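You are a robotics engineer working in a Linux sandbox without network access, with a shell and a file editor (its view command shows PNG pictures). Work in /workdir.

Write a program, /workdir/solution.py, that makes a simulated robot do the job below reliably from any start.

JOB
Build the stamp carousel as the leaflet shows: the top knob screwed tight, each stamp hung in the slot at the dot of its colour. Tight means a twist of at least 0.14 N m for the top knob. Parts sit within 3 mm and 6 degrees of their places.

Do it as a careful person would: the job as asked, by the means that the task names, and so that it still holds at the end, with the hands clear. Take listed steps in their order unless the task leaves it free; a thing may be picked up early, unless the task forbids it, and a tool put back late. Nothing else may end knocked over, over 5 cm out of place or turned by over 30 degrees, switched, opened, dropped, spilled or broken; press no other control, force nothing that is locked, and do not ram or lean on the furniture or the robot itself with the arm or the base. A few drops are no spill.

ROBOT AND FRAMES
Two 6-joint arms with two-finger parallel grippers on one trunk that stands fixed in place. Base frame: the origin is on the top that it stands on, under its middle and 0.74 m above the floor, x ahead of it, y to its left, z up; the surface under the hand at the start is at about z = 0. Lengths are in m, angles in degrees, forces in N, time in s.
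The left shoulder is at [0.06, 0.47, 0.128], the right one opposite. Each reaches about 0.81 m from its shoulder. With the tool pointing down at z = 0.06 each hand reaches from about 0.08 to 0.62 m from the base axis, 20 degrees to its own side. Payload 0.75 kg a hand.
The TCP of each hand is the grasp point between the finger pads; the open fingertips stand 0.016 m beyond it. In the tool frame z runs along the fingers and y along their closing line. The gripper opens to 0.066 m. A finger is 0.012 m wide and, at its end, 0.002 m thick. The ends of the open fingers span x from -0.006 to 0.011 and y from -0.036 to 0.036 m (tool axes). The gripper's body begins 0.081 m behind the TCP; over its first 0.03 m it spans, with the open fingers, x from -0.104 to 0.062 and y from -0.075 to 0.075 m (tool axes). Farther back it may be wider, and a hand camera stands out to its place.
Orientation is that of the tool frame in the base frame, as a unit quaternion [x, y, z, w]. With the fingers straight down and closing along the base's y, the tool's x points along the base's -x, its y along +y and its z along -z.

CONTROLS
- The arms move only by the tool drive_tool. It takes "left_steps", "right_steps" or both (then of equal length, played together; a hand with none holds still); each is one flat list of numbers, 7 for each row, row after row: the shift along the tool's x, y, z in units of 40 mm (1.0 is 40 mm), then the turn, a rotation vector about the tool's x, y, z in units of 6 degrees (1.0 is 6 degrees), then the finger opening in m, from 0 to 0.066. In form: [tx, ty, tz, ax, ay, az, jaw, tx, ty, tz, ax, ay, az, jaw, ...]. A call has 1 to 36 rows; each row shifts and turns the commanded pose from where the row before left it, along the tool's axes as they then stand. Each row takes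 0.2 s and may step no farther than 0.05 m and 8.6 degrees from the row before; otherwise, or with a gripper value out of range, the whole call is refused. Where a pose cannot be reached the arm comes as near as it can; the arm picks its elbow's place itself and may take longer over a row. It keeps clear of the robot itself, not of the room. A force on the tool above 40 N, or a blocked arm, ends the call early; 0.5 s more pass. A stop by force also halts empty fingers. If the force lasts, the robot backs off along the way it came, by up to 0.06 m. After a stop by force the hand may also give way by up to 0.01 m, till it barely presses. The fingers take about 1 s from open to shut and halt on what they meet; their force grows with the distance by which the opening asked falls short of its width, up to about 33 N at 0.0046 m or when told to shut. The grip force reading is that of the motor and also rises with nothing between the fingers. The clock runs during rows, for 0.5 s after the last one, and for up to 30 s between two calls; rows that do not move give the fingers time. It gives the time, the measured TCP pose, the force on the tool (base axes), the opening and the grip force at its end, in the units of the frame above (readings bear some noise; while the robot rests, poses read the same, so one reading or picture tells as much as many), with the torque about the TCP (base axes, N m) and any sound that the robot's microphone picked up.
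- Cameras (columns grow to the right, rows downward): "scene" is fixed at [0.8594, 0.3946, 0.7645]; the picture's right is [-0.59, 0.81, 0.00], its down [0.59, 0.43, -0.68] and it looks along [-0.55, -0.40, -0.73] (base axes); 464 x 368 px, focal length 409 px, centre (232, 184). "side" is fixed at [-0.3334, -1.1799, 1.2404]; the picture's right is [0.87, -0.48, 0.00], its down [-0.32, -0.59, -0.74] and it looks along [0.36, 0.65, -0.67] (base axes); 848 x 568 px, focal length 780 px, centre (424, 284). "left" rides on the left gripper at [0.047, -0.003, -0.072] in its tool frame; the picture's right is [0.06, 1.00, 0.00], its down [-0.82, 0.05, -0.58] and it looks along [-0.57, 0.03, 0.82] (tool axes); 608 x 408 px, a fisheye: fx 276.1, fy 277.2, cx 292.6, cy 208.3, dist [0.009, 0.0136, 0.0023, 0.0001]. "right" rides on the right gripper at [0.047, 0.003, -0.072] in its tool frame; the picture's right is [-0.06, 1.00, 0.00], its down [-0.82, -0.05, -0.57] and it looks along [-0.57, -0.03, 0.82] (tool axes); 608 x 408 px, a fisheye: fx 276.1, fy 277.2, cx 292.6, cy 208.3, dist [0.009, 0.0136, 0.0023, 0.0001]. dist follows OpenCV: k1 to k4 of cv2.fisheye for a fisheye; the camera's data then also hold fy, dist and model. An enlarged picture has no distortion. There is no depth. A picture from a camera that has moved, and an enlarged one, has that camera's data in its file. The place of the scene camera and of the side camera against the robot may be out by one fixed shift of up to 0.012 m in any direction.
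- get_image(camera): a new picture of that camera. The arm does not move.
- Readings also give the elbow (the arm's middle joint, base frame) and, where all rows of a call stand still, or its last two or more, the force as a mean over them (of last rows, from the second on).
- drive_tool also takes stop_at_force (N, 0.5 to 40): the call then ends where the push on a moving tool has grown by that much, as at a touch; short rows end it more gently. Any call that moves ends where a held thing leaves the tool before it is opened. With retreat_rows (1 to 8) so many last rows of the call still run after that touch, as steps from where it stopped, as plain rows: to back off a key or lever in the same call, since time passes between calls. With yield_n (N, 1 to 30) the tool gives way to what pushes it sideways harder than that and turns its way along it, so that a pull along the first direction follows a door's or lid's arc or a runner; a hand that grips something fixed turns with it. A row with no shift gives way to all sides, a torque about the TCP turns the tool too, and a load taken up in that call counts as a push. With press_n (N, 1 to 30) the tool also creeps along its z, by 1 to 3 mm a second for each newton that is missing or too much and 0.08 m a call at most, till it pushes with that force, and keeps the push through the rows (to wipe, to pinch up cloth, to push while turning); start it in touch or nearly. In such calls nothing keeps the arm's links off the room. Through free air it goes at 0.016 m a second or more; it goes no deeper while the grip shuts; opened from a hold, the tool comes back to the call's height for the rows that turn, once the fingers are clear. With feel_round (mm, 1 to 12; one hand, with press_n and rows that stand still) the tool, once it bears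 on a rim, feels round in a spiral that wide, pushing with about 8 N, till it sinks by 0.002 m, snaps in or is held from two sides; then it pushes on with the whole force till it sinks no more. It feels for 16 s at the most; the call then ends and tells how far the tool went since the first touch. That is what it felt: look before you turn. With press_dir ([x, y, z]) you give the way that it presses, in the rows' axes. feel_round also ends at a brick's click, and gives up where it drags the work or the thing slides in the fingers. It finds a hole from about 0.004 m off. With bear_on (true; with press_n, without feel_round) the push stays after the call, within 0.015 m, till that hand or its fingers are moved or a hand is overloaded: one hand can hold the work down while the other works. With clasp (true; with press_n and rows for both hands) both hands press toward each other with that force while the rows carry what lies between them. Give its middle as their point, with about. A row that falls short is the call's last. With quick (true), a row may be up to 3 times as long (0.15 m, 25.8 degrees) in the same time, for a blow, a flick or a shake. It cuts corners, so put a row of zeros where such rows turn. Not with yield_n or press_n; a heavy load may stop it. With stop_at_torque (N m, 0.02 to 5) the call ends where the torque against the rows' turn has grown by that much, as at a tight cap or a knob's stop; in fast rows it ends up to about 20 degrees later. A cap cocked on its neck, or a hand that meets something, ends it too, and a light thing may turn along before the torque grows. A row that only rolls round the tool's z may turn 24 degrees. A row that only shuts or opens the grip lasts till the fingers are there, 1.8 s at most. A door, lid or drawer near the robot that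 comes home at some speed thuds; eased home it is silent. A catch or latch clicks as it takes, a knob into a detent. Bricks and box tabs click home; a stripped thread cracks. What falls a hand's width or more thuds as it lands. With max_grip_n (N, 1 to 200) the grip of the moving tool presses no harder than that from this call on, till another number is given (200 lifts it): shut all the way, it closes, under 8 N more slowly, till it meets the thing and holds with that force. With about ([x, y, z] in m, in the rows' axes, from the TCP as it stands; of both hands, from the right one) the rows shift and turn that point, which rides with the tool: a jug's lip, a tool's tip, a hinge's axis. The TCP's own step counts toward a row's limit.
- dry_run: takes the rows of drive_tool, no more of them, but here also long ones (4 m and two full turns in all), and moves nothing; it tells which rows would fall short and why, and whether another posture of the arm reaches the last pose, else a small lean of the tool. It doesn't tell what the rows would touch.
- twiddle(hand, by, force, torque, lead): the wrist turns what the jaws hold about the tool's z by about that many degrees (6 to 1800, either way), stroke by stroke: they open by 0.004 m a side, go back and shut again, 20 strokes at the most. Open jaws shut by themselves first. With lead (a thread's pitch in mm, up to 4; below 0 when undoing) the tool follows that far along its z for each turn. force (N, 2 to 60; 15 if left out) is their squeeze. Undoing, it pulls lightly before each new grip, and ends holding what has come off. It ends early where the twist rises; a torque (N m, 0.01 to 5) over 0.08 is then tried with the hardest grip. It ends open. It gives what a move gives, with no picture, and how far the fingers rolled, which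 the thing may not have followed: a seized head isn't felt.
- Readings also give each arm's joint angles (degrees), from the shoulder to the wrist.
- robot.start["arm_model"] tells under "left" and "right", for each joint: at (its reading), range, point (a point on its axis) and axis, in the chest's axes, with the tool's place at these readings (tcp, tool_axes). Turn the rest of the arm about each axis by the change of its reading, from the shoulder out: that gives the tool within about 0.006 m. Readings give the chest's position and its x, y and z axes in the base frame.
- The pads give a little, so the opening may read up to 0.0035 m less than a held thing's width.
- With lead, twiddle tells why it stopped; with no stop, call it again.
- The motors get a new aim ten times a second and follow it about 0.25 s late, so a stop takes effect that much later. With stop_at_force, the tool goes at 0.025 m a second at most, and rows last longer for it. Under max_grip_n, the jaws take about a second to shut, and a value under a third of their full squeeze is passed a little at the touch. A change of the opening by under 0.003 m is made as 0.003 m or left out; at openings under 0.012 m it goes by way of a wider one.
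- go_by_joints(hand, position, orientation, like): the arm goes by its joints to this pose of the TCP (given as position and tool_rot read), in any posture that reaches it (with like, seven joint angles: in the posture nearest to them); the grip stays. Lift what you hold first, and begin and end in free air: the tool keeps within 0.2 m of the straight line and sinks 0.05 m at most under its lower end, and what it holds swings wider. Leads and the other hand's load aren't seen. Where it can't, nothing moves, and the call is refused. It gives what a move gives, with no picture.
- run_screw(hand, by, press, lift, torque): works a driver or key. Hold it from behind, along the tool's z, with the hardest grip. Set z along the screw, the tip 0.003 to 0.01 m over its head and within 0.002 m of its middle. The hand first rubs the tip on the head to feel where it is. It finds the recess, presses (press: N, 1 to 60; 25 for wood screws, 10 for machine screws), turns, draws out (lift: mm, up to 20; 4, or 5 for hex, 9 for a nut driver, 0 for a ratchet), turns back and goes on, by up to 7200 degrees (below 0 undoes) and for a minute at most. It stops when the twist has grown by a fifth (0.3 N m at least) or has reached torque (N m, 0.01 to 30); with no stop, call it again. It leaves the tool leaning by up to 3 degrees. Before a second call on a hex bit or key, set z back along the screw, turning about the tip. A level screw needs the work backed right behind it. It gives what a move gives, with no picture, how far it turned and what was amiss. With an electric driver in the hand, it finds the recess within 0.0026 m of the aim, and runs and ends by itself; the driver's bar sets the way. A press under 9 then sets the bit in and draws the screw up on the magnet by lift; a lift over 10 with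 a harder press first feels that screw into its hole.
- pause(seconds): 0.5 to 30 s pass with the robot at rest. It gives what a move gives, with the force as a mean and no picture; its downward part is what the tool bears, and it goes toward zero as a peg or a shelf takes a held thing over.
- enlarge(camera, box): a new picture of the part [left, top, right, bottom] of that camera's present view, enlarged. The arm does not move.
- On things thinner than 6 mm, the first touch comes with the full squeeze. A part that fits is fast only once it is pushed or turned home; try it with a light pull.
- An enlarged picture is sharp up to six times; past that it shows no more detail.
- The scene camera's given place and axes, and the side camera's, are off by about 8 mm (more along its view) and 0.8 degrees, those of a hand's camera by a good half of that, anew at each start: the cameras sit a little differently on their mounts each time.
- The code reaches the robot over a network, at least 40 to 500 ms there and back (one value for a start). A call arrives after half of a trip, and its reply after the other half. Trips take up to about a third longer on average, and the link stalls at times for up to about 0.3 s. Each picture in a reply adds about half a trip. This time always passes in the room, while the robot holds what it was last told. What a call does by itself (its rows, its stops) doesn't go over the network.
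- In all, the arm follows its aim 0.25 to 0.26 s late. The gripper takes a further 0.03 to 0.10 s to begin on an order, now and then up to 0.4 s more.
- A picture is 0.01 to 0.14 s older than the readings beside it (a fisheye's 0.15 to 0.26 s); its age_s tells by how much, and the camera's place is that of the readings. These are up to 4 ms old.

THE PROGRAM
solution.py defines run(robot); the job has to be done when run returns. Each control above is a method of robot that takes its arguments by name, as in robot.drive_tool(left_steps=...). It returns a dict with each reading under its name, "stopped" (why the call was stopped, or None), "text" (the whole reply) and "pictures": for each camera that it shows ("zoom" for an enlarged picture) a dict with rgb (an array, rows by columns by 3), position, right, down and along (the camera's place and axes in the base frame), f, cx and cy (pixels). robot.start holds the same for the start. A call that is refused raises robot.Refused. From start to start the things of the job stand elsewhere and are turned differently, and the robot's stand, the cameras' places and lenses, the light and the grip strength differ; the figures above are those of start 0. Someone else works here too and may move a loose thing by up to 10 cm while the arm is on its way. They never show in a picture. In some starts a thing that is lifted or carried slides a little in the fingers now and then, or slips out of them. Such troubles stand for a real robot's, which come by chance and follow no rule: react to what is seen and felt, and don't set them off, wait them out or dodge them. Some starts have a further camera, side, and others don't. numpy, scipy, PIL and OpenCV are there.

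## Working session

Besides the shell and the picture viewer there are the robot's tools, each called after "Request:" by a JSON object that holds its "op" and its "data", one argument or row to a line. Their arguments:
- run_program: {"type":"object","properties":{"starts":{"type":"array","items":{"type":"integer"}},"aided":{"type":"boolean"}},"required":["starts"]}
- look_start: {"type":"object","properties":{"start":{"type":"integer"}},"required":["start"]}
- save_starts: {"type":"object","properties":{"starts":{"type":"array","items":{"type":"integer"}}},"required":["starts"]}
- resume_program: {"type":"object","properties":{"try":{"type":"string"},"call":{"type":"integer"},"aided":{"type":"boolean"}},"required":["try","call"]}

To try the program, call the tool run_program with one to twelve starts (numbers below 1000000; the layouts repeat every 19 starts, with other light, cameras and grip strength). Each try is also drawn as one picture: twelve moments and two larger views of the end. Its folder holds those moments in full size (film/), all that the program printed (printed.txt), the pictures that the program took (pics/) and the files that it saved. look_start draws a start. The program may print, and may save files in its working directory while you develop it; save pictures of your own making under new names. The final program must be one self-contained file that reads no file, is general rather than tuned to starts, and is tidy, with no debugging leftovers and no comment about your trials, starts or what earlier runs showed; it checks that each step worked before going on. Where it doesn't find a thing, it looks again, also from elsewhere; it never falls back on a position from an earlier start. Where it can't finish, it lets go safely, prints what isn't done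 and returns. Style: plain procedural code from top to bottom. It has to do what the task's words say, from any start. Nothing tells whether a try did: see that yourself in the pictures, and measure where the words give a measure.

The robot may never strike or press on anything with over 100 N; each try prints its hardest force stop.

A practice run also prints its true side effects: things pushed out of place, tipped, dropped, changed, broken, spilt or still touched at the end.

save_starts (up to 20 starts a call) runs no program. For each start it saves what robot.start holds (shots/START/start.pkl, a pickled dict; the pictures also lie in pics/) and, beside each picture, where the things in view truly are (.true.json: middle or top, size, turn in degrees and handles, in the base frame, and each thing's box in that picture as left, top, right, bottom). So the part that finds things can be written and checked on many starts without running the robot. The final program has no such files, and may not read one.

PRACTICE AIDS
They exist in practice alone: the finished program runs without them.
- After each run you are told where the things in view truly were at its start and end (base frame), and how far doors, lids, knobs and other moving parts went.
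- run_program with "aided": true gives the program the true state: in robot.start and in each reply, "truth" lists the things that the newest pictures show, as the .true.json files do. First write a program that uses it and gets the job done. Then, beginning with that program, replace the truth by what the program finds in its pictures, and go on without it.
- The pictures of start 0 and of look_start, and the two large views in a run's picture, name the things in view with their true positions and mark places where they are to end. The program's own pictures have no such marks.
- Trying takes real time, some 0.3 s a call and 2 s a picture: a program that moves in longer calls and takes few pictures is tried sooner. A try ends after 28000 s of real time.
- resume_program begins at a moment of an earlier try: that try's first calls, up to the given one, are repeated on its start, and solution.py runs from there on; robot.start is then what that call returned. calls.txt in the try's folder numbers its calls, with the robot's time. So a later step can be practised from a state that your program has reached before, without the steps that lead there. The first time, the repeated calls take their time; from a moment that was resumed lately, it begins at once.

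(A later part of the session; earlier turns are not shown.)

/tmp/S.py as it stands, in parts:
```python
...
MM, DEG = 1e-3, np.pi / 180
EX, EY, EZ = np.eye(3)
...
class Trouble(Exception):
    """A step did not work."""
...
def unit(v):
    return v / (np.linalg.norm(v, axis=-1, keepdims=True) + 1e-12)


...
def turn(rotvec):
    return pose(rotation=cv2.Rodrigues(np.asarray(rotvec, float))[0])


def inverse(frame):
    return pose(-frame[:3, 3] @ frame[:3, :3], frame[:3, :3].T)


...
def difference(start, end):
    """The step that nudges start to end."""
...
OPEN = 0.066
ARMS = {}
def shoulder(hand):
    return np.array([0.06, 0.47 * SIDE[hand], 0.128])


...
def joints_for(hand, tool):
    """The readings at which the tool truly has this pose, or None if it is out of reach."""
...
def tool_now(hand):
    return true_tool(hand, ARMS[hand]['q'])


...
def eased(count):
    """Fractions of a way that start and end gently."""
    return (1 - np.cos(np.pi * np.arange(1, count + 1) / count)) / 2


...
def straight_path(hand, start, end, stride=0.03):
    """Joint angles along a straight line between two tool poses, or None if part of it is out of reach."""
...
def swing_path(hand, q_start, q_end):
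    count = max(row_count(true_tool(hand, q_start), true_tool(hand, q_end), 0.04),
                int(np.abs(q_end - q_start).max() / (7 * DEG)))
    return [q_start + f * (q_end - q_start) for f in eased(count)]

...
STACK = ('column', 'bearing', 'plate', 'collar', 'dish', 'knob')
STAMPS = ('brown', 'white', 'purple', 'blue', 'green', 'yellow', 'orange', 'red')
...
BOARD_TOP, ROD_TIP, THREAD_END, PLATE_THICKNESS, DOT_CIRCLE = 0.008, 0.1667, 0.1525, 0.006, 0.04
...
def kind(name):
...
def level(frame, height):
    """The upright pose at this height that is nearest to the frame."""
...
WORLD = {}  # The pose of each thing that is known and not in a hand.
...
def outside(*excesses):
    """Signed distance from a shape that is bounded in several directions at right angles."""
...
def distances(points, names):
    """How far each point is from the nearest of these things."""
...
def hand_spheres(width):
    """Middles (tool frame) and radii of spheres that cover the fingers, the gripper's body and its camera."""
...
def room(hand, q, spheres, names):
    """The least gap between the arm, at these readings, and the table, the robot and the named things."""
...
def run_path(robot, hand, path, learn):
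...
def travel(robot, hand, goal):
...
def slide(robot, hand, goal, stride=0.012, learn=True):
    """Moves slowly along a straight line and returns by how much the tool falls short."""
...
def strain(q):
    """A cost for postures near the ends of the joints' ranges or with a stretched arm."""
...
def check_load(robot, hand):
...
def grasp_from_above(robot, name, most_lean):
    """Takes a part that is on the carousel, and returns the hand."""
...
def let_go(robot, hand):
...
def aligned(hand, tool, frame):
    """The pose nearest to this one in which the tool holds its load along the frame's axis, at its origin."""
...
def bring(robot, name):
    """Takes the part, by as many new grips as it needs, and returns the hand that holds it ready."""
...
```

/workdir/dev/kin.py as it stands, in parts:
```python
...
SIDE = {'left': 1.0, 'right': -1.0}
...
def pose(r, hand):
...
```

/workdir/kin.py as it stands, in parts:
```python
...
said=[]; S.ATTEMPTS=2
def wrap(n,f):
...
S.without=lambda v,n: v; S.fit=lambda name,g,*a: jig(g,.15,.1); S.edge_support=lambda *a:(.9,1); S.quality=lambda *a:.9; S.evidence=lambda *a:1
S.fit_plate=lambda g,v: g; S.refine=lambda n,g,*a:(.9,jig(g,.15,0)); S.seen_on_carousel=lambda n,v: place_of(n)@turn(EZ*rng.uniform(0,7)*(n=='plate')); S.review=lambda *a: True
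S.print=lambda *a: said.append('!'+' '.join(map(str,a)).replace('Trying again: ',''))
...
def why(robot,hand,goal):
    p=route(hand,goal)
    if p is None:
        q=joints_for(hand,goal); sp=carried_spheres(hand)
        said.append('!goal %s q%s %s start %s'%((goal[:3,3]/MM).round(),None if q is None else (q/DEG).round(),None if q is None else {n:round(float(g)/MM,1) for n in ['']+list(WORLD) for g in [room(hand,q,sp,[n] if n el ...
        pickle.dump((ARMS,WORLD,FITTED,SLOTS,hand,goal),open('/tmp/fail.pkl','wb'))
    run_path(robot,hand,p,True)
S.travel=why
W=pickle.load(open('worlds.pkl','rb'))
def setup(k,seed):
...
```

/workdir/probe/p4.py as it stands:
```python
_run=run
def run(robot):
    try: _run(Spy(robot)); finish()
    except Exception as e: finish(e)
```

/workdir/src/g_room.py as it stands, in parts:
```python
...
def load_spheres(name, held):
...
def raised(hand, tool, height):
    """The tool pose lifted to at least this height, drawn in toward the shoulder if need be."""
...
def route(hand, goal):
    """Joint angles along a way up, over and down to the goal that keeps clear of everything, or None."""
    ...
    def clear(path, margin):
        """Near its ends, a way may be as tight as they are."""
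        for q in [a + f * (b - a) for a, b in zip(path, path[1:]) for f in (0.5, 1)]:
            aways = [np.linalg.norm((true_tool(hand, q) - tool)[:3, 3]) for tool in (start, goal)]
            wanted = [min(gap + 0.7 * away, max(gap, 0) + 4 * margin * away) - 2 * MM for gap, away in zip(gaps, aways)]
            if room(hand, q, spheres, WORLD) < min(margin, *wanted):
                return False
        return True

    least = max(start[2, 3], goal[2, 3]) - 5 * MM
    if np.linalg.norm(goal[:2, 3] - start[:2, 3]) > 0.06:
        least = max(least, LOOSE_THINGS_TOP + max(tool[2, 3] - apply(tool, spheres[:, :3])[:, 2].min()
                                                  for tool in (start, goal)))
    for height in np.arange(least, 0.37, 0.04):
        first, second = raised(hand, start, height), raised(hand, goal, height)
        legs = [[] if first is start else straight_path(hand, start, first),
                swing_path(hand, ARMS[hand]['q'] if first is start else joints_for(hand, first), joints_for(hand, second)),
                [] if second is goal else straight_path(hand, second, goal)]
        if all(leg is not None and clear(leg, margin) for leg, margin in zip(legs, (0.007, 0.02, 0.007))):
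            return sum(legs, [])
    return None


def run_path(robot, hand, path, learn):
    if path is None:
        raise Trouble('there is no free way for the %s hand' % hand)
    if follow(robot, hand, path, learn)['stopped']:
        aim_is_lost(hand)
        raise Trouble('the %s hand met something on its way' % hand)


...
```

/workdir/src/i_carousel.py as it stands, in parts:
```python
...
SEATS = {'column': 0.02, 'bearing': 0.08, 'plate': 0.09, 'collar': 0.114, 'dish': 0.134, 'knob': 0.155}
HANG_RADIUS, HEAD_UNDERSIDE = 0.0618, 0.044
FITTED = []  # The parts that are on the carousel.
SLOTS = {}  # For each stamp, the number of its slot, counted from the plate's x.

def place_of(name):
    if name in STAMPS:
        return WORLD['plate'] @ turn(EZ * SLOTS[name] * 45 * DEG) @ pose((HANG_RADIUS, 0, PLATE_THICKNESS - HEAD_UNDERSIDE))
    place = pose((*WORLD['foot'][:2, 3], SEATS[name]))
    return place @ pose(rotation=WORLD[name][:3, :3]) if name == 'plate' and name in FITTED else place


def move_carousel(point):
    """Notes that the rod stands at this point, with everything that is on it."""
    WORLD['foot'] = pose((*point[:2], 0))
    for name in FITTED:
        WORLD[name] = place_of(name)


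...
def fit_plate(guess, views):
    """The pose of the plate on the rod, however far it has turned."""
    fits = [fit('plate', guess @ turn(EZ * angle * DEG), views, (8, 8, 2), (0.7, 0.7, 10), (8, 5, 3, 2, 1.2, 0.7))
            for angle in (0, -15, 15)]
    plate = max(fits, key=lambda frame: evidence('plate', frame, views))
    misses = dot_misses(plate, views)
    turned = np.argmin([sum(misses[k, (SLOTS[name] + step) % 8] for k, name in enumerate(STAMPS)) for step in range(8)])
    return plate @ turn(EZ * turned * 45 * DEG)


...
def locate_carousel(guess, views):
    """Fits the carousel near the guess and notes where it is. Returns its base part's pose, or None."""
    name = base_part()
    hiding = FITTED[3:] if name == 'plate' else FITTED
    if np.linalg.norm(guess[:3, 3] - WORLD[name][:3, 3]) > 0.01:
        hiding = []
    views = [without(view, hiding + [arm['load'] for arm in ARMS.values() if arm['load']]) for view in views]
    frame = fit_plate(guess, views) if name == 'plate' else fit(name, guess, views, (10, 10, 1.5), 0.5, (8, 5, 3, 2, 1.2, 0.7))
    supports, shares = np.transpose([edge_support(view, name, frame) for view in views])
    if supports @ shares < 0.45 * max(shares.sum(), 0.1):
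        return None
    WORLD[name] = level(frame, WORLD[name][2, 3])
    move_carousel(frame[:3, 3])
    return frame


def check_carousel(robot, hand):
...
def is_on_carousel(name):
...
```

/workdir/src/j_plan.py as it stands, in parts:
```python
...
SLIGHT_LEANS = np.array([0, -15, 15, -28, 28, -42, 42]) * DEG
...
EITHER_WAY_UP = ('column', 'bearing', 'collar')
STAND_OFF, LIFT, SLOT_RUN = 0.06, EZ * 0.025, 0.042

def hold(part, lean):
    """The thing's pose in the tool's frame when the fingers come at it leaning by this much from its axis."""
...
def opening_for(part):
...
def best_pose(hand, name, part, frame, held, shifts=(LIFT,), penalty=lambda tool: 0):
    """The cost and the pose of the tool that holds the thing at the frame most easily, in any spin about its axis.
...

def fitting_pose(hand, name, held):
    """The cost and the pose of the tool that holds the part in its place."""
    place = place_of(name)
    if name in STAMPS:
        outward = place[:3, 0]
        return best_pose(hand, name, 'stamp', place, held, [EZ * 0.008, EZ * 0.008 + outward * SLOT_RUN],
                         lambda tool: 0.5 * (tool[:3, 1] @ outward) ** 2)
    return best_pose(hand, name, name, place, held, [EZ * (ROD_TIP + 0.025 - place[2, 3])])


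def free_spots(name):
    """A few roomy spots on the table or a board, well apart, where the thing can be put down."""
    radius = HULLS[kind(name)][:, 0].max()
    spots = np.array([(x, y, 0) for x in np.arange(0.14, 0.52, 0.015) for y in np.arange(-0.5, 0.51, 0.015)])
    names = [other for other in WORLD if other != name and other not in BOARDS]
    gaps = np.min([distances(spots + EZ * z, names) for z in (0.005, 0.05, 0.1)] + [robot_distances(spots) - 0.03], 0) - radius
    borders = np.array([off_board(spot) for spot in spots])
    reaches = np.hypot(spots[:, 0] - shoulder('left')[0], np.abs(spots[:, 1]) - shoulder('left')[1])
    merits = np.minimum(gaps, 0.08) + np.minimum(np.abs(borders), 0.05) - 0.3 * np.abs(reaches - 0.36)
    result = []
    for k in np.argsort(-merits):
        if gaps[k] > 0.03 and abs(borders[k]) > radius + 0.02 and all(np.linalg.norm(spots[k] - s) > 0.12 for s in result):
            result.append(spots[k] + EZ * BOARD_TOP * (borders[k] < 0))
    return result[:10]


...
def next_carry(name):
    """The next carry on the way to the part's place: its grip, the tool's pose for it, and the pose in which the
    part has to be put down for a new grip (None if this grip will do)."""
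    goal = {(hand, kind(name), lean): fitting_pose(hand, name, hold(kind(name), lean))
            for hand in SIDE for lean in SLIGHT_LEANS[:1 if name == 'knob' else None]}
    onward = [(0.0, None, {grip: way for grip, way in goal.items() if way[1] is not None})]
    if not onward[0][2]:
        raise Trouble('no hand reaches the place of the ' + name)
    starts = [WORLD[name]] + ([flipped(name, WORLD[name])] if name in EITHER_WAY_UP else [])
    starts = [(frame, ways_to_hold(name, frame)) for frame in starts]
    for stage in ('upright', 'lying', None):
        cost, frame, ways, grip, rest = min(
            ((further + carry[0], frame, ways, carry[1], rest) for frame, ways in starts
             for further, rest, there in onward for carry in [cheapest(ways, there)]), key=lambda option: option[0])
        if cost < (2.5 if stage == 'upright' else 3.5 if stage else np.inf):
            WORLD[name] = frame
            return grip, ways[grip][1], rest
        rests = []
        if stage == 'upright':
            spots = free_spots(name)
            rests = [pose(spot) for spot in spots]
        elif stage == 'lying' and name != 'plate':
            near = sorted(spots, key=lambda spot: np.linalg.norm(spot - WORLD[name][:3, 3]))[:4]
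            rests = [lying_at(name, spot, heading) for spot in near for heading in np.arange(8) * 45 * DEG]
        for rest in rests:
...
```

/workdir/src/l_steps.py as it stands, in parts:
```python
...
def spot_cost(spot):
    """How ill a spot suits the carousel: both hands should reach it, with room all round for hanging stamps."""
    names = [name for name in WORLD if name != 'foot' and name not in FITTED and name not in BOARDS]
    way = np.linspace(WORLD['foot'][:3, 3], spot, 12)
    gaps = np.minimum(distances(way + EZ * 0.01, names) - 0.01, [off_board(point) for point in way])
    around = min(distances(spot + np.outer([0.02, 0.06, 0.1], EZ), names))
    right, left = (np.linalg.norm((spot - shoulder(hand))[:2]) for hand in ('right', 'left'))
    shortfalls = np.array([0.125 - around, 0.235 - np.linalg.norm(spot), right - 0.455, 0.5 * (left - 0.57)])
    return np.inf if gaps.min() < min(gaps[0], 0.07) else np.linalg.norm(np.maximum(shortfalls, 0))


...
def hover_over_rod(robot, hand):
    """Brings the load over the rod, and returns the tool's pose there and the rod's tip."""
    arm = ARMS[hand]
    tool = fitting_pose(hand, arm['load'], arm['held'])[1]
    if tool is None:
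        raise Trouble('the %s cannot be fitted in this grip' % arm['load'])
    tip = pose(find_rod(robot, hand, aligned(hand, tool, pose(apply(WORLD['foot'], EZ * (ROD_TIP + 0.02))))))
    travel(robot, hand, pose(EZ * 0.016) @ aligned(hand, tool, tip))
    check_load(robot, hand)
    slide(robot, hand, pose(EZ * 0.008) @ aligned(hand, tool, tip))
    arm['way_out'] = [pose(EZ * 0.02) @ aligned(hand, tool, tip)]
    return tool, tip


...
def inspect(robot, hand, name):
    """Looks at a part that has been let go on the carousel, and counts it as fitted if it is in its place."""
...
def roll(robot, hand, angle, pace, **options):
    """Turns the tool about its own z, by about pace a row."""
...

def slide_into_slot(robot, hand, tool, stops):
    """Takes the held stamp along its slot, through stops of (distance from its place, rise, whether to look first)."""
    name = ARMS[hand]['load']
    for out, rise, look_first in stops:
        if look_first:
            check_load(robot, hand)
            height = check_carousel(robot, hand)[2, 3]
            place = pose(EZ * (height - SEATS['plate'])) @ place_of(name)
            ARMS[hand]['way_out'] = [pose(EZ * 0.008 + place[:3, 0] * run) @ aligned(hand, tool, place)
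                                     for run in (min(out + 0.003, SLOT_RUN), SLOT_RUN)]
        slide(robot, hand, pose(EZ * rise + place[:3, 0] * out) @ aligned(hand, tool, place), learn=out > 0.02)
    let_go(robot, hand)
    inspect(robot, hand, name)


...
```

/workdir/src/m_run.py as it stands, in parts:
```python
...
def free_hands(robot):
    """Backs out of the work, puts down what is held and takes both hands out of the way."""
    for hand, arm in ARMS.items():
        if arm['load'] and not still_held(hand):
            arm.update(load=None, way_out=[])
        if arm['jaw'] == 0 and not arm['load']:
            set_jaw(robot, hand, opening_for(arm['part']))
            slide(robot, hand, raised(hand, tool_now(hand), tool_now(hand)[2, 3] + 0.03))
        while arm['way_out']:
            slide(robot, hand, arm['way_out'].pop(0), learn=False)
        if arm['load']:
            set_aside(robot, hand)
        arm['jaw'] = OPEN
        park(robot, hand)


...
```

```bash
cd /workdir && cat > /tmp/e.py <<'E'
from dev.ed import *
cut('i_carousel.py','def place_of','def move_carousel','''def slot_place(plate, heading):
    """The pose of a stamp that hangs at this angle from the plate's x."""
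    return plate @ turn(EZ * heading) @ pose((HANG_RADIUS, 0, PLATE_THICKNESS - HEAD_UNDERSIDE))


def place_of(name):
    if name in STAMPS:
        return slot_place(WORLD['plate'], SLOTS[name] * 45 * DEG)
    place = pose((*WORLD['foot'][:2, 3], SEATS[name]))
    return place @ pose(rotation=WORLD[name][:3, :3]) if name == 'plate' and name in FITTED else place


''')
sub('i_carousel.py',"    WORLD[name] = level(frame, WORLD[name][2, 3])\n    move_carousel","    WORLD[name] = frame\n    move_carousel")
sub('i_carousel.py',"(8, 8, 2), (0.7, 0.7, 10)","(8, 8, 2), (1.5, 1.5, 10)")
cut('j_plan.py','def fitting_pose','def free_spots','''def hanging_pose(hand, name, place, held):
    """The cost and the pose of the tool that holds a stamp in a slot, coming in from outside."""
    outside_slot = place[:3, 0] * SLOT_RUN + EZ * SLOT_RISE
    loose = [other for other in WORLD if other not in (name, 'foot', *FITTED)]
    if distances(place[:3, 3] + outside_slot + np.outer([0, 0.05], EZ), loose).min() < 0.024:
        return np.inf, None
    return best_pose(hand, name, 'stamp', place, held, [outside_slot, outside_slot + EZ * 0.05],
                     lambda tool: 1 - unit(tool[:2, 0]) @ place[:2, 0])


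def handy_place(hand, name):
    """The place on the plate's rim to which this hand would have a slot turned."""
    places = [slot_place(pose(place_of('plate')[:3, 3]), heading) for heading in np.arange(16) * 22.5 * DEG]
    costs = np.minimum([hanging_pose(hand, name, place, hold('stamp', 0))[0] for place in places], 5)
    return places[np.argmin(2 * costs + np.roll(costs, 1) + np.roll(costs, -1) + 0.3 * np.roll(costs, -2))]


def threading_pose(hand, name, held):
    """The cost and the pose of the tool that holds a part in its place on the rod."""
    place = place_of(name)
    return best_pose(hand, name, name, place, held, [EZ * (ROD_TIP + 0.025 - place[2, 3])])


def ways_to_fit(name):
    """The cost and tool pose of each grip in which the part can be put in its place."""
    ways = {}
    for hand in SIDE:
        place = handy_place(hand, name) if name in STAMPS else None
        for lean in SLIGHT_LEANS[:1 if name == 'knob' else None]:
            held = hold(kind(name), lean)
            ways[hand, kind(name), lean] = hanging_pose(hand, name, place, held) if name in STAMPS \\
                else threading_pose(hand, name, held)
    return {grip: way for grip, way in ways.items() if way[1] is not None}


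''')
cut('j_plan.py',"    goal = {(hand, kind(name), lean): fitting_pose","    if not onward[0][2]","    onward = [(0.0, None, ways_to_fit(name))]\n")
sub('j_plan.py',"STAND_OFF, LIFT, SLOT_RUN = 0.06, EZ * 0.025, 0.042","STAND_OFF, LIFT, SLOT_RUN, SLOT_RISE = 0.06, EZ * 0.025, 0.042, 0.008")
sub('l_steps.py',"tool = fitting_pose(hand, arm['load'], arm['held'])[1]","tool = threading_pose(hand, arm['load'], arm['held'])[1]")
cut('l_steps.py','def slide_into_slot',None,'''def along_slot(hand, tool, slot, out, rise):
    """The tool's pose that holds the stamp so far outside and above the place in a slot."""
    place = place_of(slot)
    return pose(place[:3, 0] * out + EZ * rise) @ aligned(hand, tool, place)


def slide_in_slot(robot, hand, slot, stops):
    """Looks at the stamp and the plate, and takes the stamp through stops of (distance from its place, rise)."""
    ARMS[hand]['way_out'] = [along_slot(hand, tool_now(hand), slot, SLOT_RUN, SLOT_RISE)]
    check_load(robot, hand)
    check_carousel(robot, hand)
    for out, rise in stops:
        slide(robot, hand, along_slot(hand, tool_now(hand), slot, out, rise), 0.007, learn=out > 0.02)


def enter_slot(robot, hand, slot):
    arm = ARMS[hand]
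    tool = hanging_pose(hand, arm['load'], place_of(slot), arm['held'])[1]
    if tool is None:
        raise Trouble('the %s stamp cannot be hung in this grip' % arm['load'])
    travel(robot, hand, along_slot(hand, tool, slot, SLOT_RUN, SLOT_RISE))
    slide_in_slot(robot, hand, slot, [(0.028, SLOT_RISE), (0.004, SLOT_RISE)])


def angle_to(slot, place):
    """The turn of the plate that brings the slot to the place."""
    return difference(place_of(slot), place)[5]


def turn_plate(robot, hand, angle):
    """Turns the plate by the neck of the held stamp, by the angle or as far as the hand has room."""
    start, plate, path = tool_now(hand), WORLD['plate'], []
    loose = [name for name in WORLD if name != 'foot' and name not in FITTED]
    for part in eased(4 + int(abs(angle) / (3 * DEG))) * angle:
        spin = WORLD['foot'] @ turn(EZ * part) @ inverse(WORLD['foot'])
        q = joints_for(hand, spin @ start)
        if q is None or strain(q) > 1.5 + strain(ARMS[hand]['q']) or room(hand, q, hand_spheres(OPEN), loose) < 0.01:
            break
        path.append(q)
        WORLD['plate'] = spin @ plate
    move_carousel(WORLD['foot'][:3, 3])
    if path:
        run_path(robot, hand, path, False)


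def leave(robot, hand):
    """Takes the load back out of the carousel."""
    while ARMS[hand]['way_out']:
        slide(robot, hand, ARMS[hand]['way_out'].pop(0), learn=False)


def reach_slot(robot, hand, name):
    """Brings the held stamp's neck into its slot. A slot that is not handy is turned nearer by way of another."""
    handy = handy_place(hand, name)
    for _ in range(6):
        slot = min((slot for slot in STAMPS if not is_on_carousel(slot)),
                   key=lambda slot: abs(angle_to(slot, handy)) - 20 * DEG * (slot == name))
        enter_slot(robot, hand, slot)
        if slot == name:
            return
        turn_plate(robot, hand, np.clip(angle_to(name, handy), -60 * DEG, 60 * DEG))
        slide_in_slot(robot, hand, slot, [])
        leave(robot, hand)
    raise Trouble('the plate does not turn')


def hang(robot, name):
    """Hangs a stamp in the slot at its dot, turning the next slot to the hand. One that hangs badly is set right."""
    if is_on_carousel(name):
        hand = grasp_from_above(robot, name, 45 * DEG)
        slide(robot, hand, pose(EZ * 0.006) @ tool_now(hand), learn=False)
    else:
        hand = bring(robot, name)
        reach_slot(robot, hand, name)
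        for following in [slot for slot in STAMPS[STAMPS.index(name) + 1:] if slot not in FITTED][:1]:
            turn_plate(robot, hand, np.clip(angle_to(following, handy_place(hand, following)), -60 * DEG, 60 * DEG))
    slide_in_slot(robot, hand, name, [(-0.5 * MM, 0.005)])
    slide_in_slot(robot, hand, name, [(-0.5 * MM, -0.5 * MM)])
    let_go(robot, hand)
    inspect(robot, hand, name)


''')
sub('m_run.py','''        while arm['way_out']:
            slide(robot, hand, arm['way_out'].pop(0), learn=False)
''','''        leave(robot, hand)
''')
sub('l_steps.py',"[0.125 - around, 0.235 - np.linalg.norm(spot), right - 0.455, 0.5 * (left - 0.57)]","[0.12 - around, 0.228 - np.linalg.norm(spot), right - 0.465, 0.7 * (left - 0.545)]")
E
PYTHONPATH=. python /tmp/e.py; python - <<'E'
s=open('/workdir/kin.py').read()
s=s.replace("W=pickle.load","wrap('enter_slot',lambda r,robot,h,slot: V and said.append('@%.0f'%(np.arctan2(*place_of(slot)[1::-1,0])/DEG)))\nW=pickle.load").replace("S.review=lambda *a: True","S.review=lambda v,n: n in WORLD")
open('/workdir/kin.py','w').write(s)
E
(python kin.py 12,14 0 v > /tmp/k0 & python kin.py 15,5 0 v > /tmp/k1; wait; cat /tmp/k0 /tmp/k1)
```

```text
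12 0 t=743 calls=297 cpu=59 [26.76 -4.26] column:l-28 bearing:l-15 plate:l-15 collar:l-15 dish:r0 knob:r0 brown:r0 @-107 @-137 white:r0 @-167 @-157 purple:r0 @173 @-180 blue:r0 @0 @-15 @-30 @-22 green:r0 @-157 @-157 yellow:r0 @158 orange:r0 @135 red:r0 !goal [198.  28. 127.] q[ 74.  34.  59.   1.  87. 107.] {} start [ 42.  -1. 115.   0.  65.   0.] !there is no free way for the right hand red:r0 !goal [197.  28. 125.] q[ 75.  34.  59.   0.  87. 120.] {} start [ 46.   1. 113.   1.  65.  -4.] !there is no free way for the right hand !Not fitted: red
14 0 t=1173 calls=430 cpu=89 [23.51 -4.36] column:l-28 bearing:l-15 plate:l-15 collar:l-15 dish:r0 knob:r0 brown:r0 @-120 @-112 white:r0 !goal [142. -82. 128.] q[79.  9. 97. -0. 73. 48.] {} start [ 34.  -3. 119.  -0.  63.  -4.] !there is no free way for the right hand white:r0 !goal [142. -82. 126.] q[79.  9. 98. -0. 72. 53.] {} start [ 62.  -6. 124.  -0.  61.  -1.] !there is no free way for the right hand purple:r0 !goal [143. -81. 126.] q[79. 10. 97.  0. 73. 56.] {} start [ 21.   5. 110.   0.  65. -19.] !there is no free way for the right hand purple:r0 !goal [144. -82. 126.] q[79.  9. 98. -1. 72. 56.] {} start [ 1. 21. 89.  0. 70. -1.] !there is no free way for the right hand blue:r0 !goal [141. -83. 127.] q[79.  9. 98. -0. 72. 56.] {'': 8.7, 'leaflet': 8.7, 'parts board': 8.7, 'stamp board': 8.7, 'green': 8.7, 'red': 8.7, 'yellow': 8.7, 'orange': 8.7, 'foot': 8.7, 'column': 8.7, 'bearing': 8.7, 'plate': 8.7, 'collar': 8.7, 'd
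15 0 t=343 calls=142 cpu=34 [22.65 -3.92] column:l-28 bearing:l-15 plate:l-15 collar:l-15 dish:r0 knob:r0 brown:r0 @-120 !goal [ 225. -138.  127.] q[ 64.   5. 104.   3.  71. -28.] {} start [81. 17. 87.  3. 76. 79.] !there is no free way for the right hand !goal [ 399. -138.  101.] q[45. 26. 79.  3. 75.  1.] {} start [81. 17. 87.  3. 76. 79.] !there is no free way for the right hand !goal [ 399. -138.  101.] q[45. 26. 79.  3. 75.  1.] {} start [81. 17. 87.  3. 76. 79.] !there is no free way for the right hand !goal [ 399. -138.  101.] q[45. 26. 79.  3. 75.  1.] {} start [81. 17. 87.  3. 76. 79.] !there is no free way for the right hand !goal [ 399. -138.  101.] q[45. 26. 79.  3. 75.  1.] {} start [81. 17. 87.  3. 76. 79.] !there is no free way for the right hand !goal [ 399. -138.  101.] q[45. 26. 79.  3. 75.  1.] {} start [81. 17. 87.  3. 76. 79.] !there is no free way for the right hand !goal [ 399. -138.  101.] q[45. 26. 79.  
5 0 t=1162 calls=423 cpu=85 [23.05 -3.89] column:l-28 bearing:l-15 plate:l-15 collar:l-15 dish:r0 knob:r0 brown:r0 @-104 @-134 @-119 @-113 white:r0 !goal [138. -78. 128.] q[79. 10. 97. -1. 74. 59.] {'': 3.2, 'leaflet': 3.2, 'parts board': 3.2, 'stamp board': 3.2, 'blue': 3.2, 'green': 3.2, 'purple': 3.2, 'red': 3.2, 'yellow': 3.2, 'orange': 3.2, 'foot': 3.2, 'column': 3.2, 'bearing': 3.2, 'plate': 3.2, 'collar': 3.2, 'dish': 3.2, 'knob': 3.2, 'brown': 3.2} start [ 46.   8. 106.  -1.  67.  -2.] !there is no free way for the right hand white:r0 !goal [138. -77. 125.] q[79. 10. 97. -1. 73. 57.] {'': 2.2, 'leaflet': 2.2, 'parts board': 2.2, 'stamp board': 2.2, 'blue': 2.2, 'green': 2.2, 'purple': 2.2, 'red': 2.2, 'yellow': 2.2, 'orange': 2.2, 'foot': 2.2, 'column': 2.2, 'bearing': 2.2, 'plate': 2.2, 'collar': 2.2, 'dish': 2.2, 'knob': 2.2, 'brown': 2.2}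 start [ 59.  -5. 123.  -0.  62.  -1.] !there is no free way for the right hand p
```

```bash
cd /workdir && cat > /tmp/e.py <<'E'
from dev.ed import *
cut('j_plan.py','def hanging_pose','def threading_pose','''def room_outside_slot(hand, name, tool, held):
    """The room round the hand and its stamp once they are drawn out of the slot from this pose."""
    outward = unit((tool @ held - WORLD['foot'])[:3, 3] * [1, 1, 0])
    q = joints_for(hand, pose(outward * SLOT_RUN + EZ * SLOT_RISE) @ tool)
    spheres = np.vstack([hand_spheres(opening_for('stamp')), load_spheres(name, held)])
    return -1 if q is None else room(hand, q, spheres, [other for other in WORLD if other not in (name, 'foot', *FITTED)])


def hanging_pose(hand, name, place, held):
    """The cost and the pose of the tool that holds a stamp in a slot, with the camera on the outside."""
    tool = place @ turn(EZ * (np.pi - np.arctan2(held[1, 1], held[1, 0]) + np.pi / 2)) @ inverse(held)
    qs = [joints_for(hand, stop) for stop in (tool, tool @ pose(-EZ * STAND_OFF))]
    if any(q is None for q in qs) or room_outside_slot(hand, name, tool, held) < 0.008 \\
            or room(hand, qs[0], hand_spheres(opening_for('stamp')), FITTED[:len(STACK)]) < 0:
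        return np.inf, None
    return max(map(strain, qs)), tool


def handy_place(hand, name):
    """The place on the plate's rim to which this hand would have a slot turned."""
    toward, held = shoulder(hand) - WORLD['foot'][:3, 3], hold('stamp', 0)
    places = [slot_place(pose(place_of('plate')[:3, 3]), np.arctan2(toward[1], toward[0]) - SIDE[hand] * aside * DEG)
              for aside in (10, 0, 20, -10, 35, -20, 50, -35, 70, -50, 90, 110)]
    tools = [hanging_pose(hand, name, place, held)[1] for place in places]
    rooms = [-1 if tool is None else min(room_outside_slot(hand, name, tool, held), 0.022) for tool in tools]
    return places[np.argmax(rooms)]


''')
cut('l_steps.py','def enter_slot','def angle_to','''def enter_slot(robot, hand, slots):
    """Brings the held stamp's neck into the first of these slots that can be reached, and returns which."""
    arm = ARMS[hand]
    for slot in slots:
        tool = hanging_pose(hand, arm['load'], place_of(slot), arm['held'])[1]
        path = None if tool is None else route(hand, along_slot(hand, tool, slot, SLOT_RUN, SLOT_RISE))
        if path:
            run_path(robot, hand, path, True)
            slide_in_slot(robot, hand, slot, [(0.028, SLOT_RISE), (0.004, SLOT_RISE)])
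            return slot
    raise Trouble('the %s stamp cannot be hung in this grip' % arm['load'])


''')
cut('l_steps.py','def turn_plate','def leave','''def turn_plate(robot, hand, angle):
    """Turns the plate by the neck of the held stamp, by as much of the angle as leaves the hand a way out."""
    arm, start = ARMS[hand], tool_now(hand)
    for size in np.arange(min(abs(angle), 60 * DEG), 5 * DEG, -5 * DEG):
        spins = [WORLD['foot'] @ turn(EZ * np.sign(angle) * size * f) @ inverse(WORLD['foot'])
                 for f in eased(4 + int(size / (3 * DEG)))]
        path = [joints_for(hand, spin @ start) for spin in spins]
        if all(q is not None for q in path) and room_outside_slot(hand, arm['load'], spins[-1] @ start, arm['held']) > 0.008:
            WORLD['plate'] = spins[-1] @ WORLD['plate']
            move_carousel(WORLD['foot'][:3, 3])
            run_path(robot, hand, path, False)
            return


''')
cut('l_steps.py',"        slot = min((slot for slot in STAMPS if not is_on","        if slot == name:",'''        slot = enter_slot(robot, hand, sorted((slot for slot in STAMPS if not is_on_carousel(slot)),
                                              key=lambda slot: abs(angle_to(slot, handy)) - 30 * DEG * (slot == name)))
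''')
sub('l_steps.py',"np.clip(angle_to(name, handy), -60 * DEG, 60 * DEG)","angle_to(name, handy)")
sub('l_steps.py',"np.clip(angle_to(following, handy_place(hand, following)), -60 * DEG, 60 * DEG)","angle_to(following, handy_place(hand, following))")
cut('g_room.py',"    for height in np.arange(least, 0.37, 0.04):","def run_path",'''    ways = []
    for height in np.arange(least, 0.37, 0.04):
        first, second = raised(hand, start, height), raised(hand, goal, height)
        legs = [[] if first is start else straight_path(hand, start, first),
                swing_path(hand, ARMS[hand]['q'] if first is start else joints_for(hand, first), joints_for(hand, second)),
                [] if second is goal else straight_path(hand, second, goal)]
        if all(leg is not None for leg in legs):
            ways.append(legs)
    for margins in ((0.007, 0.02, 0.007), (min(gaps[0], 0.005) - 2 * MM, 0.01, min(gaps[1], 0.005) - 2 * MM)):
        for legs in ways:
            if all(map(clear, legs, margins)):
                return sum(legs, [])
    return None


''')
sub('g_room.py',"max(gap, 0) + 4 * margin * away)","max(gap, 0) + 4 * abs(margin) * away)")
E
PYTHONPATH=. python /tmp/e.py; sed -i "s/lambda r,robot,h,slot: V and/lambda slot,robot,h,slots: V and/; s/for n in \[''\]+list(WORLD) for g in \[room(hand,q,sp,\[n\] if n else \[\])\] if g<.009/for n in ['']+list(WORLD) for g in [room(hand,q,sp,[n] if n else [])] if g<.009 and (not n or g<room(hand,q,sp,[]))/" kin.py
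(python kin.py 12,14 0 v > /tmp/k0 & python kin.py 15,5 0 v > /tmp/k1; wait; cat /tmp/k0 /tmp/k1)
```

```text
12 0 t=598 calls=249 cpu=19 [26.76 -4.26] column:l-28 bearing:l-15 plate:l-15 collar:l-15 dish:r0 knob:r0 brown:r0 @-107 @-137 white:r0 @-122 purple:r0 @-107 blue:r0 @-106 green:r0 @-106 yellow:r0 @-106 orange:r0 @-106 red:r0 @-106 !The carousel is built.
14 0 t=632 calls=254 cpu=19 [23.47 -4.41] column:l-28 bearing:l-15 plate:l-15 collar:l-15 dish:r0 knob:r0 brown:r0 @-120 @-110 @-102 white:r0 @-102 purple:r0 @-102 blue:r0 @-102 green:r0 @-102 yellow:r0 @-102 orange:r0 @-102 red:r0 @-102 !The carousel is built.
15 0 t=634 calls=260 cpu=20 [22.68 -3.89] column:l-28 bearing:l-15 plate:l-15 collar:l-15 dish:r0 knob:r0 brown:r0 @-93 @-123 @-108 @-106 white:r0 @-106 purple:r0 @-106 blue:r0 @-106 green:r0 @-106 yellow:r0 @-101 orange:r0 @-101 red:r0 @-101 !The carousel is built.
5 0 t=667 calls=269 cpu=20 [23.06 -3.86] column:l-28 bearing:l-15 plate:l-15 collar:l-15 dish:r0 knob:r0 brown:r0 @-104 @-104 @-104 @-104 @-102 white:r0 @-107 purple:r0 @-107 blue:r0 @-107 green:r0 @-107 yellow:r0 @-102 orange:r0 @-102 red:r0 @-102 !The carousel is built.
```

```bash
cd /workdir && sed -i 's/(np.pi - np.arctan2(held\[1, 1\], held\[1, 0\]) + np.pi \/ 2)/(1.5 * np.pi - np.arctan2(held[1, 1], held[1, 0]))/' src/j_plan.py && sed -i '1i ATTEMPTS=4' probe/p4.py && python mk.py p4
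```

```text
(no output)
```

Request:
{"op": "run_program", "data": {
  "starts": [36,37,50,53,38,44],
  "aided": true
}}

```text
start 36: the program ran to its end; ended at 769 s after 395 calls; force stops 0; side effects: sc brown is still touched; picture: runs/032_start36/film.png
truly, at the start (base frame, m): carousel foot middle [0.265, -0.04, 0.083], turned -90.0 degrees; chrome column middle [0.3, 0.299, 0.038], turned -111.0 degrees; brass bearing middle [0.244, 0.32, 0.013], turned -111.0 degrees; slotted plate middle [0.209, 0.212, 0.02], turned -111.0 degrees; teal collar middle [0.188, 0.341, 0.018], turned -111.0 degrees; clip dish middle [0.336, -0.477, 0.016], turned 50.0 degrees; round stamp middle [0.3, -0.25, 0.04], turned -90.0 degrees; round stamp middle [0.22, -0.308, 0.04], turned -90.0 degrees; round stamp middle [0.393, -0.383, 0.013], turned 112.0 degrees; round stamp middle [0.22, -0.192, 0.04], turned -90.0 degrees; round stamp middle [0.181, -0.367, 0.04], turned 83.0 degrees; round stamp middle [0.28, -0.342, 0.04], turned -175.0 degrees; round stamp middle [0.22, -0.25, 0.04], turned -90.0 degrees; round stamp middle [0.3, -0.192, 0.04], turned -90.0 degrees; top knob middle [0.24, -0.445, 0.019], turned 111.0 degrees; leaflet middle [0.504, -0.023, 0.133], turned -88.0 degrees
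truly, at the end (base frame, m): carousel foot middle [0.225, -0.049, 0.083], turned -91.0 degrees; chrome column middle [0.225, -0.049, 0.05], turned -141.0 degrees; brass bearing middle [0.226, -0.049, 0.085], turned -108.0 degrees; slotted plate middle [0.226, -0.049, 0.102], turned -70.0 degrees; teal collar middle [0.226, -0.049, 0.124], turned -15.0 degrees; clip dish middle [0.226, -0.049, 0.144], turned -100.0 degrees; round stamp middle [0.3, -0.25, 0.04], turned -90.0 degrees; round stamp middle [0.22, -0.308, 0.04], turned -90.0 degrees; round stamp middle [0.393, -0.383, 0.013], turned 112.0 degrees; round stamp middle [0.22, -0.192, 0.04], turned -90.0 degrees; round stamp middle [0.181, -0.367, 0.04], turned 83.0 degrees; round stamp middle [0.28, -0.342, 0.04], turned -175.0 degrees; round stamp middle [0.22, -0.25, 0.04], turned -90.0 degrees; round stamp middle [0.266, -0.142, 0.091], turned -24.0 degrees; top knob middle [0.225, -0.049, 0.166], turned 173.0 degrees; stamp board middle [0.255, -0.32, 0.004], turned -90.0 degrees
Trying again: the knob is not where it was | Trying again: the brown stamp cannot be hung in this grip | Trying again: there is no free way for the right hand | Trying again: there is no free way for the right hand | Trying again: there is no free way for the right hand | Trying again: there is no free way for the right hand | Trying again: there is no free way for the right hand | Trying again: there is no free way for the right hand | Trying again: there is no free way for the right hand | Trying again: there is no free way for the right hand | Trying again: there is no free way for the righ

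start 37: the program ran to its end; ended at 1789 s after 864 calls; force stops 0; side effects: none; picture: runs/032_start37/film.png
truly, at the start (base frame, m): carousel foot middle [0.365, 0.01, 0.083], turned -90.0 degrees; chrome column middle [0.38, 0.344, 0.038], turned -80.0 degrees; brass bearing middle [0.422, 0.381, 0.01], turned -129.0 degrees; slotted plate middle [0.346, 0.223, 0.02], turned -80.0 degrees; teal collar middle [0.261, 0.323, 0.018], turned -80.0 degrees; clip dish middle [0.393, -0.432, 0.016], turned -124.0 degrees; round stamp middle [0.4, -0.2, 0.04], turned -90.0 degrees; round stamp middle [0.295, -0.279, 0.04], turned -167.0 degrees; round stamp middle [0.428, -0.332, 0.04], turned 41.0 degrees; round stamp middle [0.32, -0.142, 0.04], turned -90.0 degrees; round stamp middle [0.203, -0.383, 0.032], turned 71.0 degrees; round stamp middle [0.385, -0.256, 0.04], turned -96.0 degrees; round stamp middle [0.32, -0.2, 0.04], turned -90.0 degrees; round stamp middle [0.4, -0.142, 0.04], turned -90.0 degrees; top knob middle [0.32, -0.388, 0.019], turned 0.0 degrees; carousel parts board middle [0.334, 0.254, 0.004], turned -80.0 degrees
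truly, at the end (base frame, m): carousel foot middle [0.237, -0.037, 0.083], turned -145.0 degrees; chrome column middle [0.237, -0.037, 0.05], turned 178.0 degrees; brass bearing middle [0.237, -0.037, 0.085], turned 108.0 degrees; slotted plate middle [0.237, -0.037, 0.102], turned -113.0 degrees; teal collar middle [0.237, -0.037, 0.124], turned -114.0 degrees; clip dish middle [0.237, -0.037, 0.144], turned 33.0 degrees; round stamp middle [0.212, -0.095, 0.083], turned -49.0 degrees; round stamp middle [0.26, -0.096, 0.083], turned -85.0 degrees; round stamp middle [0.295, -0.062, 0.083], turned 177.0 degrees; round stamp middle [0.295, -0.015, 0.083], turned 73.0 degrees; round stamp middle [0.306, -0.116, 0.018], turned -36.0 degrees; round stamp middle [0.214, 0.024, 0.083], turned 160.0 degrees; round stamp middle [0.435, -0.484, 0.013], turned 178.0 degrees; round stamp middle [0.178, -0.059, 0.083], turned -114.0 degrees; top knob middle [0.237, -0.037, 0.166], turned -26.0 degrees; stamp board middle [0.355, -0.27, 0.004], turned -90.0 degrees
Trying again: the carousel is not where it was | The brown is not in its place yet. | The brown is not in its place yet. | The white is not in its place yet. | Trying again: the white is not where it was | Trying again: the white is not where it was | Trying again: the white is not where it was | The blue is not in its place yet. | Trying again: there is no way to take the blue | Trying again: there is no way to take the blue | Trying again: there is no way to take the blue | The yellow is not in its place yet. | The orange is not in its place yet. | The orange is not in its place yet. | The r

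start 50: the program ran to its end; ended at 624 s after 281 calls; force stops 0; side effects: sc brown is still touched; picture: runs/032_start50/film.png
truly, at the start (base frame, m): carousel foot middle [0.265, -0.04, 0.083], turned -90.0 degrees; chrome column middle [0.301, 0.268, 0.038], turned -109.0 degrees; brass bearing middle [0.355, 0.273, 0.01], turned 157.0 degrees; slotted plate middle [0.213, 0.178, 0.02], turned -109.0 degrees; teal collar middle [0.187, 0.306, 0.018], turned -109.0 degrees; clip dish middle [0.284, -0.481, 0.016], turned 53.0 degrees; round stamp middle [0.3, -0.25, 0.04], turned -90.0 degrees; round stamp middle [0.22, -0.308, 0.04], turned -90.0 degrees; round stamp middle [0.3, -0.366, 0.04], turned -90.0 degrees; round stamp middle [0.22, -0.192, 0.04], turned -90.0 degrees; round stamp middle [0.202, -0.378, 0.04], turned -103.0 degrees; round stamp middle [0.3, -0.308, 0.04], turned -90.0 degrees; round stamp middle [0.22, -0.25, 0.04], turned -90.0 degrees; round stamp middle [0.3, -0.192, 0.04], turned -90.0 degrees; top knob middle [0.22, -0.438, 0.019], turned 0.0 degrees; leaflet middle [0.505, -0.04, 0.133], turned -90.0 degrees
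truly, at the end (base frame, m): carousel foot middle [0.268, -0.054, 0.083], turned -114.0 degrees; chrome column middle [0.269, -0.054, 0.05], turned -141.0 degrees; brass bearing middle [0.268, -0.054, 0.085], turned 84.0 degrees; slotted plate middle [0.269, -0.053, 0.102], turned -80.0 degrees; teal collar middle [0.269, -0.053, 0.124], turned -82.0 degrees; clip dish middle [0.269, -0.053, 0.144], turned -114.0 degrees; round stamp middle [0.3, -0.25, 0.04], turned -90.0 degrees; round stamp middle [0.22, -0.308, 0.04], turned -90.0 degrees; round stamp middle [0.3, -0.366, 0.04], turned -90.0 degrees; round stamp middle [0.22, -0.192, 0.04], turned -90.0 degrees; round stamp middle [0.202, -0.378, 0.04], turned -104.0 degrees; round stamp middle [0.3, -0.308, 0.04], turned -90.0 degrees; round stamp middle [0.22, -0.25, 0.04], turned -90.0 degrees; round stamp middle [0.354, -0.11, 0.092], turned 4.0 degrees; top knob middle [0.268, -0.054, 0.166], turned -49.0 degrees; leaflet middle [0.505, -0.04, 0.133], turned -90.0 degrees
Trying again: the brown stamp cannot be hung in this grip | Trying again: there is no free way for the right hand | Trying again: there is no free way for the right hand | Trying again: there is no free way for the right hand | Trying again: there is no free way for the right hand | Trying again: there is no free way for the right hand | Trying again: there is no free way for the right hand | Trying again: there is no free way for the right hand | Trying again: there is no free way for the right hand | Trying again: there is no free way for the right hand | Trying again: there is no free way f

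start 53: the program ran to its end; ended at 750 s after 313 calls; force stops 0; side effects: sc brown is still touched; picture: runs/032_start53/film.png
truly, at the start (base frame, m): carousel foot middle [0.365, 0.01, 0.083], turned -90.0 degrees; chrome column middle [0.41, 0.385, 0.038], turned 35.0 degrees; brass bearing middle [0.334, 0.351, 0.013], turned -93.0 degrees; slotted plate middle [0.333, 0.238, 0.02], turned -93.0 degrees; teal collar middle [0.274, 0.355, 0.018], turned -93.0 degrees; clip dish middle [0.441, -0.352, 0.018], turned -9.0 degrees; round stamp middle [0.4, -0.2, 0.04], turned -90.0 degrees; round stamp middle [0.283, -0.249, 0.04], turned -146.0 degrees; round stamp middle [0.375, -0.316, 0.04], turned 34.0 degrees; round stamp middle [0.32, -0.142, 0.04], turned -90.0 degrees; round stamp middle [0.295, -0.314, 0.04], turned -17.0 degrees; round stamp middle [0.4, -0.258, 0.04], turned -90.0 degrees; round stamp middle [0.32, -0.2, 0.04], turned -90.0 degrees; round stamp middle [0.4, -0.142, 0.04], turned -90.0 degrees; top knob middle [0.33, -0.411, 0.019], turned 134.0 degrees; stamp board middle [0.355, -0.27, 0.004], turned -90.0 degrees
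truly, at the end (base frame, m): carousel foot middle [0.231, -0.046, 0.083], turned 177.0 degrees; chrome column middle [0.23, -0.045, 0.05], turned -150.0 degrees; brass bearing middle [0.23, -0.046, 0.085], turned 154.0 degrees; slotted plate middle [0.231, -0.045, 0.102], turned -160.0 degrees; teal collar middle [0.231, -0.045, 0.124], turned -178.0 degrees; clip dish middle [0.231, -0.045, 0.144], turned 0.0 degrees; round stamp middle [0.4, -0.2, 0.04], turned -90.0 degrees; round stamp middle [0.283, -0.249, 0.04], turned -146.0 degrees; round stamp middle [0.375, -0.316, 0.04], turned 34.0 degrees; round stamp middle [0.32, -0.142, 0.04], turned -90.0 degrees; round stamp middle [0.295, -0.314, 0.04], turned -17.0 degrees; round stamp middle [0.4, -0.258, 0.04], turned -90.0 degrees; round stamp middle [0.32, -0.2, 0.04], turned -90.0 degrees; round stamp middle [0.326, -0.087, 0.091], turned 25.0 degrees; top knob middle [0.231, -0.046, 0.166], turned 108.0 degrees; stamp board middle [0.355, -0.27, 0.004], turned -90.0 degrees
Trying again: the brown stamp cannot be hung in this grip | Trying again: there is no free way for the right hand | Trying again: there is no free way for the right hand | Trying again: there is no free way for the right hand | Trying again: there is no free way for the right hand | Trying again: there is no free way for the right hand | Trying again: there is no free way for the right hand | Trying again: there is no free way for the right hand | Trying again: there is no free way for the right hand | Trying again: there is no free way for the right hand | Trying again: there is no free way f

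start 38: the program ran to its end; ended at 768 s after 365 calls; force stops 0; side effects: sc brown is still touched; picture: runs/032_start38/film.png
truly, at the start (base frame, m): carousel foot middle [0.365, -0.04, 0.083], turned -90.0 degrees; chrome column middle [0.417, 0.337, 0.038], turned -154.0 degrees; brass bearing middle [0.461, 0.354, 0.005], turned -52.0 degrees; slotted plate middle [0.325, 0.228, 0.02], turned -94.0 degrees; teal collar middle [0.266, 0.345, 0.018], turned -94.0 degrees; clip dish middle [0.389, -0.438, 0.018], turned -134.0 degrees; round stamp middle [0.4, -0.25, 0.04], turned -90.0 degrees; round stamp middle [0.3, -0.336, 0.04], turned 42.0 degrees; round stamp middle [0.4, -0.366, 0.04], turned -90.0 degrees; round stamp middle [0.32, -0.192, 0.04], turned -90.0 degrees; round stamp middle [0.223, -0.407, 0.013], turned -67.0 degrees; round stamp middle [0.493, -0.308, 0.013], turned 87.0 degrees; round stamp middle [0.32, -0.25, 0.04], turned -90.0 degrees; round stamp middle [0.4, -0.192, 0.04], turned -90.0 degrees; top knob middle [0.32, -0.438, 0.019], turned 0.0 degrees; carousel parts board middle [0.321, 0.261, 0.004], turned -94.0 degrees
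truly, at the end (base frame, m): carousel foot middle [0.252, -0.05, 0.083], turned -110.0 degrees; chrome column middle [0.252, -0.049, 0.05], turned 116.0 degrees; brass bearing middle [0.252, -0.05, 0.085], turned -127.0 degrees; slotted plate middle [0.253, -0.049, 0.102], turned -90.0 degrees; teal collar middle [0.253, -0.049, 0.124], turned -90.0 degrees; clip dish middle [0.253, -0.049, 0.144], turned -70.0 degrees; round stamp middle [0.4, -0.25, 0.04], turned -90.0 degrees; round stamp middle [0.3, -0.336, 0.04], turned 42.0 degrees; round stamp middle [0.4, -0.366, 0.04], turned -90.0 degrees; round stamp middle [0.32, -0.192, 0.04], turned -90.0 degrees; round stamp middle [0.223, -0.407, 0.013], turned -67.0 degrees; round stamp middle [0.493, -0.308, 0.013], turned 87.0 degrees; round stamp middle [0.32, -0.25, 0.04], turned -90.0 degrees; round stamp middle [0.328, -0.121, 0.09], turned 7.0 degrees; top knob middle [0.252, -0.05, 0.166], turned 43.0 degrees; stamp board middle [0.355, -0.32, 0.004], turned -90.0 degrees
Trying again: the plate is not where it was | Trying again: the carousel is not where it was | Trying again: the brown stamp cannot be hung in this grip | Trying again: there is no free way for the right hand | Trying again: there is no free way for the right hand | Trying again: there is no free way for the right hand | Trying again: there is no free way for the right hand | Trying again: there is no free way for the right hand | Trying again: there is no free way for the right hand | Trying again: there is no free way for the right hand | Trying again: there is no free way for the right hand

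start 44: the program ran to its end; ended at 929 s after 362 calls; force stops 0; side effects: sc brown is still touched; picture: runs/032_start44/film.png
truly, at the start (base frame, m): carousel foot middle [0.315, -0.04, 0.083], turned -90.0 degrees; chrome column middle [0.339, 0.304, 0.038], turned -56.0 degrees; brass bearing middle [0.401, 0.278, 0.01], turned 79.0 degrees; slotted plate middle [0.289, 0.156, 0.02], turned -94.0 degrees; teal collar middle [0.192, 0.347, 0.009], turned 12.0 degrees; clip dish middle [0.407, -0.349, 0.016], turned -179.0 degrees; round stamp middle [0.35, -0.25, 0.04], turned -90.0 degrees; round stamp middle [0.219, -0.296, 0.04], turned -150.0 degrees; round stamp middle [0.312, -0.394, 0.04], turned -23.0 degrees; round stamp middle [0.27, -0.192, 0.04], turned -90.0 degrees; round stamp middle [0.252, -0.37, 0.04], turned 96.0 degrees; round stamp middle [0.442, -0.305, 0.013], turned -115.0 degrees; round stamp middle [0.27, -0.25, 0.04], turned -90.0 degrees; round stamp middle [0.35, -0.192, 0.04], turned -90.0 degrees; top knob middle [0.444, -0.452, 0.011], turned -127.0 degrees; stamp board middle [0.305, -0.32, 0.004], turned -90.0 degrees
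truly, at the end (base frame, m): carousel foot middle [0.243, -0.053, 0.083], turned -152.0 degrees; chrome column middle [0.243, -0.053, 0.05], turned -142.0 degrees; brass bearing middle [0.243, -0.053, 0.085], turned -59.0 degrees; slotted plate middle [0.244, -0.053, 0.102], turned -115.0 degrees; teal collar middle [0.244, -0.053, 0.124], turned -155.0 degrees; clip dish middle [0.244, -0.053, 0.144], turned -155.0 degrees; round stamp middle [0.35, -0.25, 0.04], turned -90.0 degrees; round stamp middle [0.219, -0.296, 0.04], turned -150.0 degrees; round stamp middle [0.312, -0.394, 0.04], turned -23.0 degrees; round stamp middle [0.27, -0.192, 0.04], turned -90.0 degrees; round stamp middle [0.252, -0.37, 0.04], turned 96.0 degrees; round stamp middle [0.442, -0.305, 0.013], turned -115.0 degrees; round stamp middle [0.27, -0.25, 0.04], turned -90.0 degrees; round stamp middle [0.338, -0.096, 0.092], turned 18.0 degrees; top knob middle [0.243, -0.053, 0.166], turned 84.0 degrees; leaflet middle [0.558, -0.075, 0.133], turned -91.0 degrees
Trying again: the knob is not where it was | Trying again: the brown stamp cannot be hung in this grip | Trying again: there is no free way for the right hand | Trying again: there is no free way for the right hand | Trying again: there is no free way for the right hand | Trying again: there is no free way for the right hand | Trying again: there is no free way for the right hand | Trying again: there is no free way for the right hand | Trying again: there is no free way for the right hand | Trying again: there is no free way for the right hand | Trying again: there is no free way for the righ
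```

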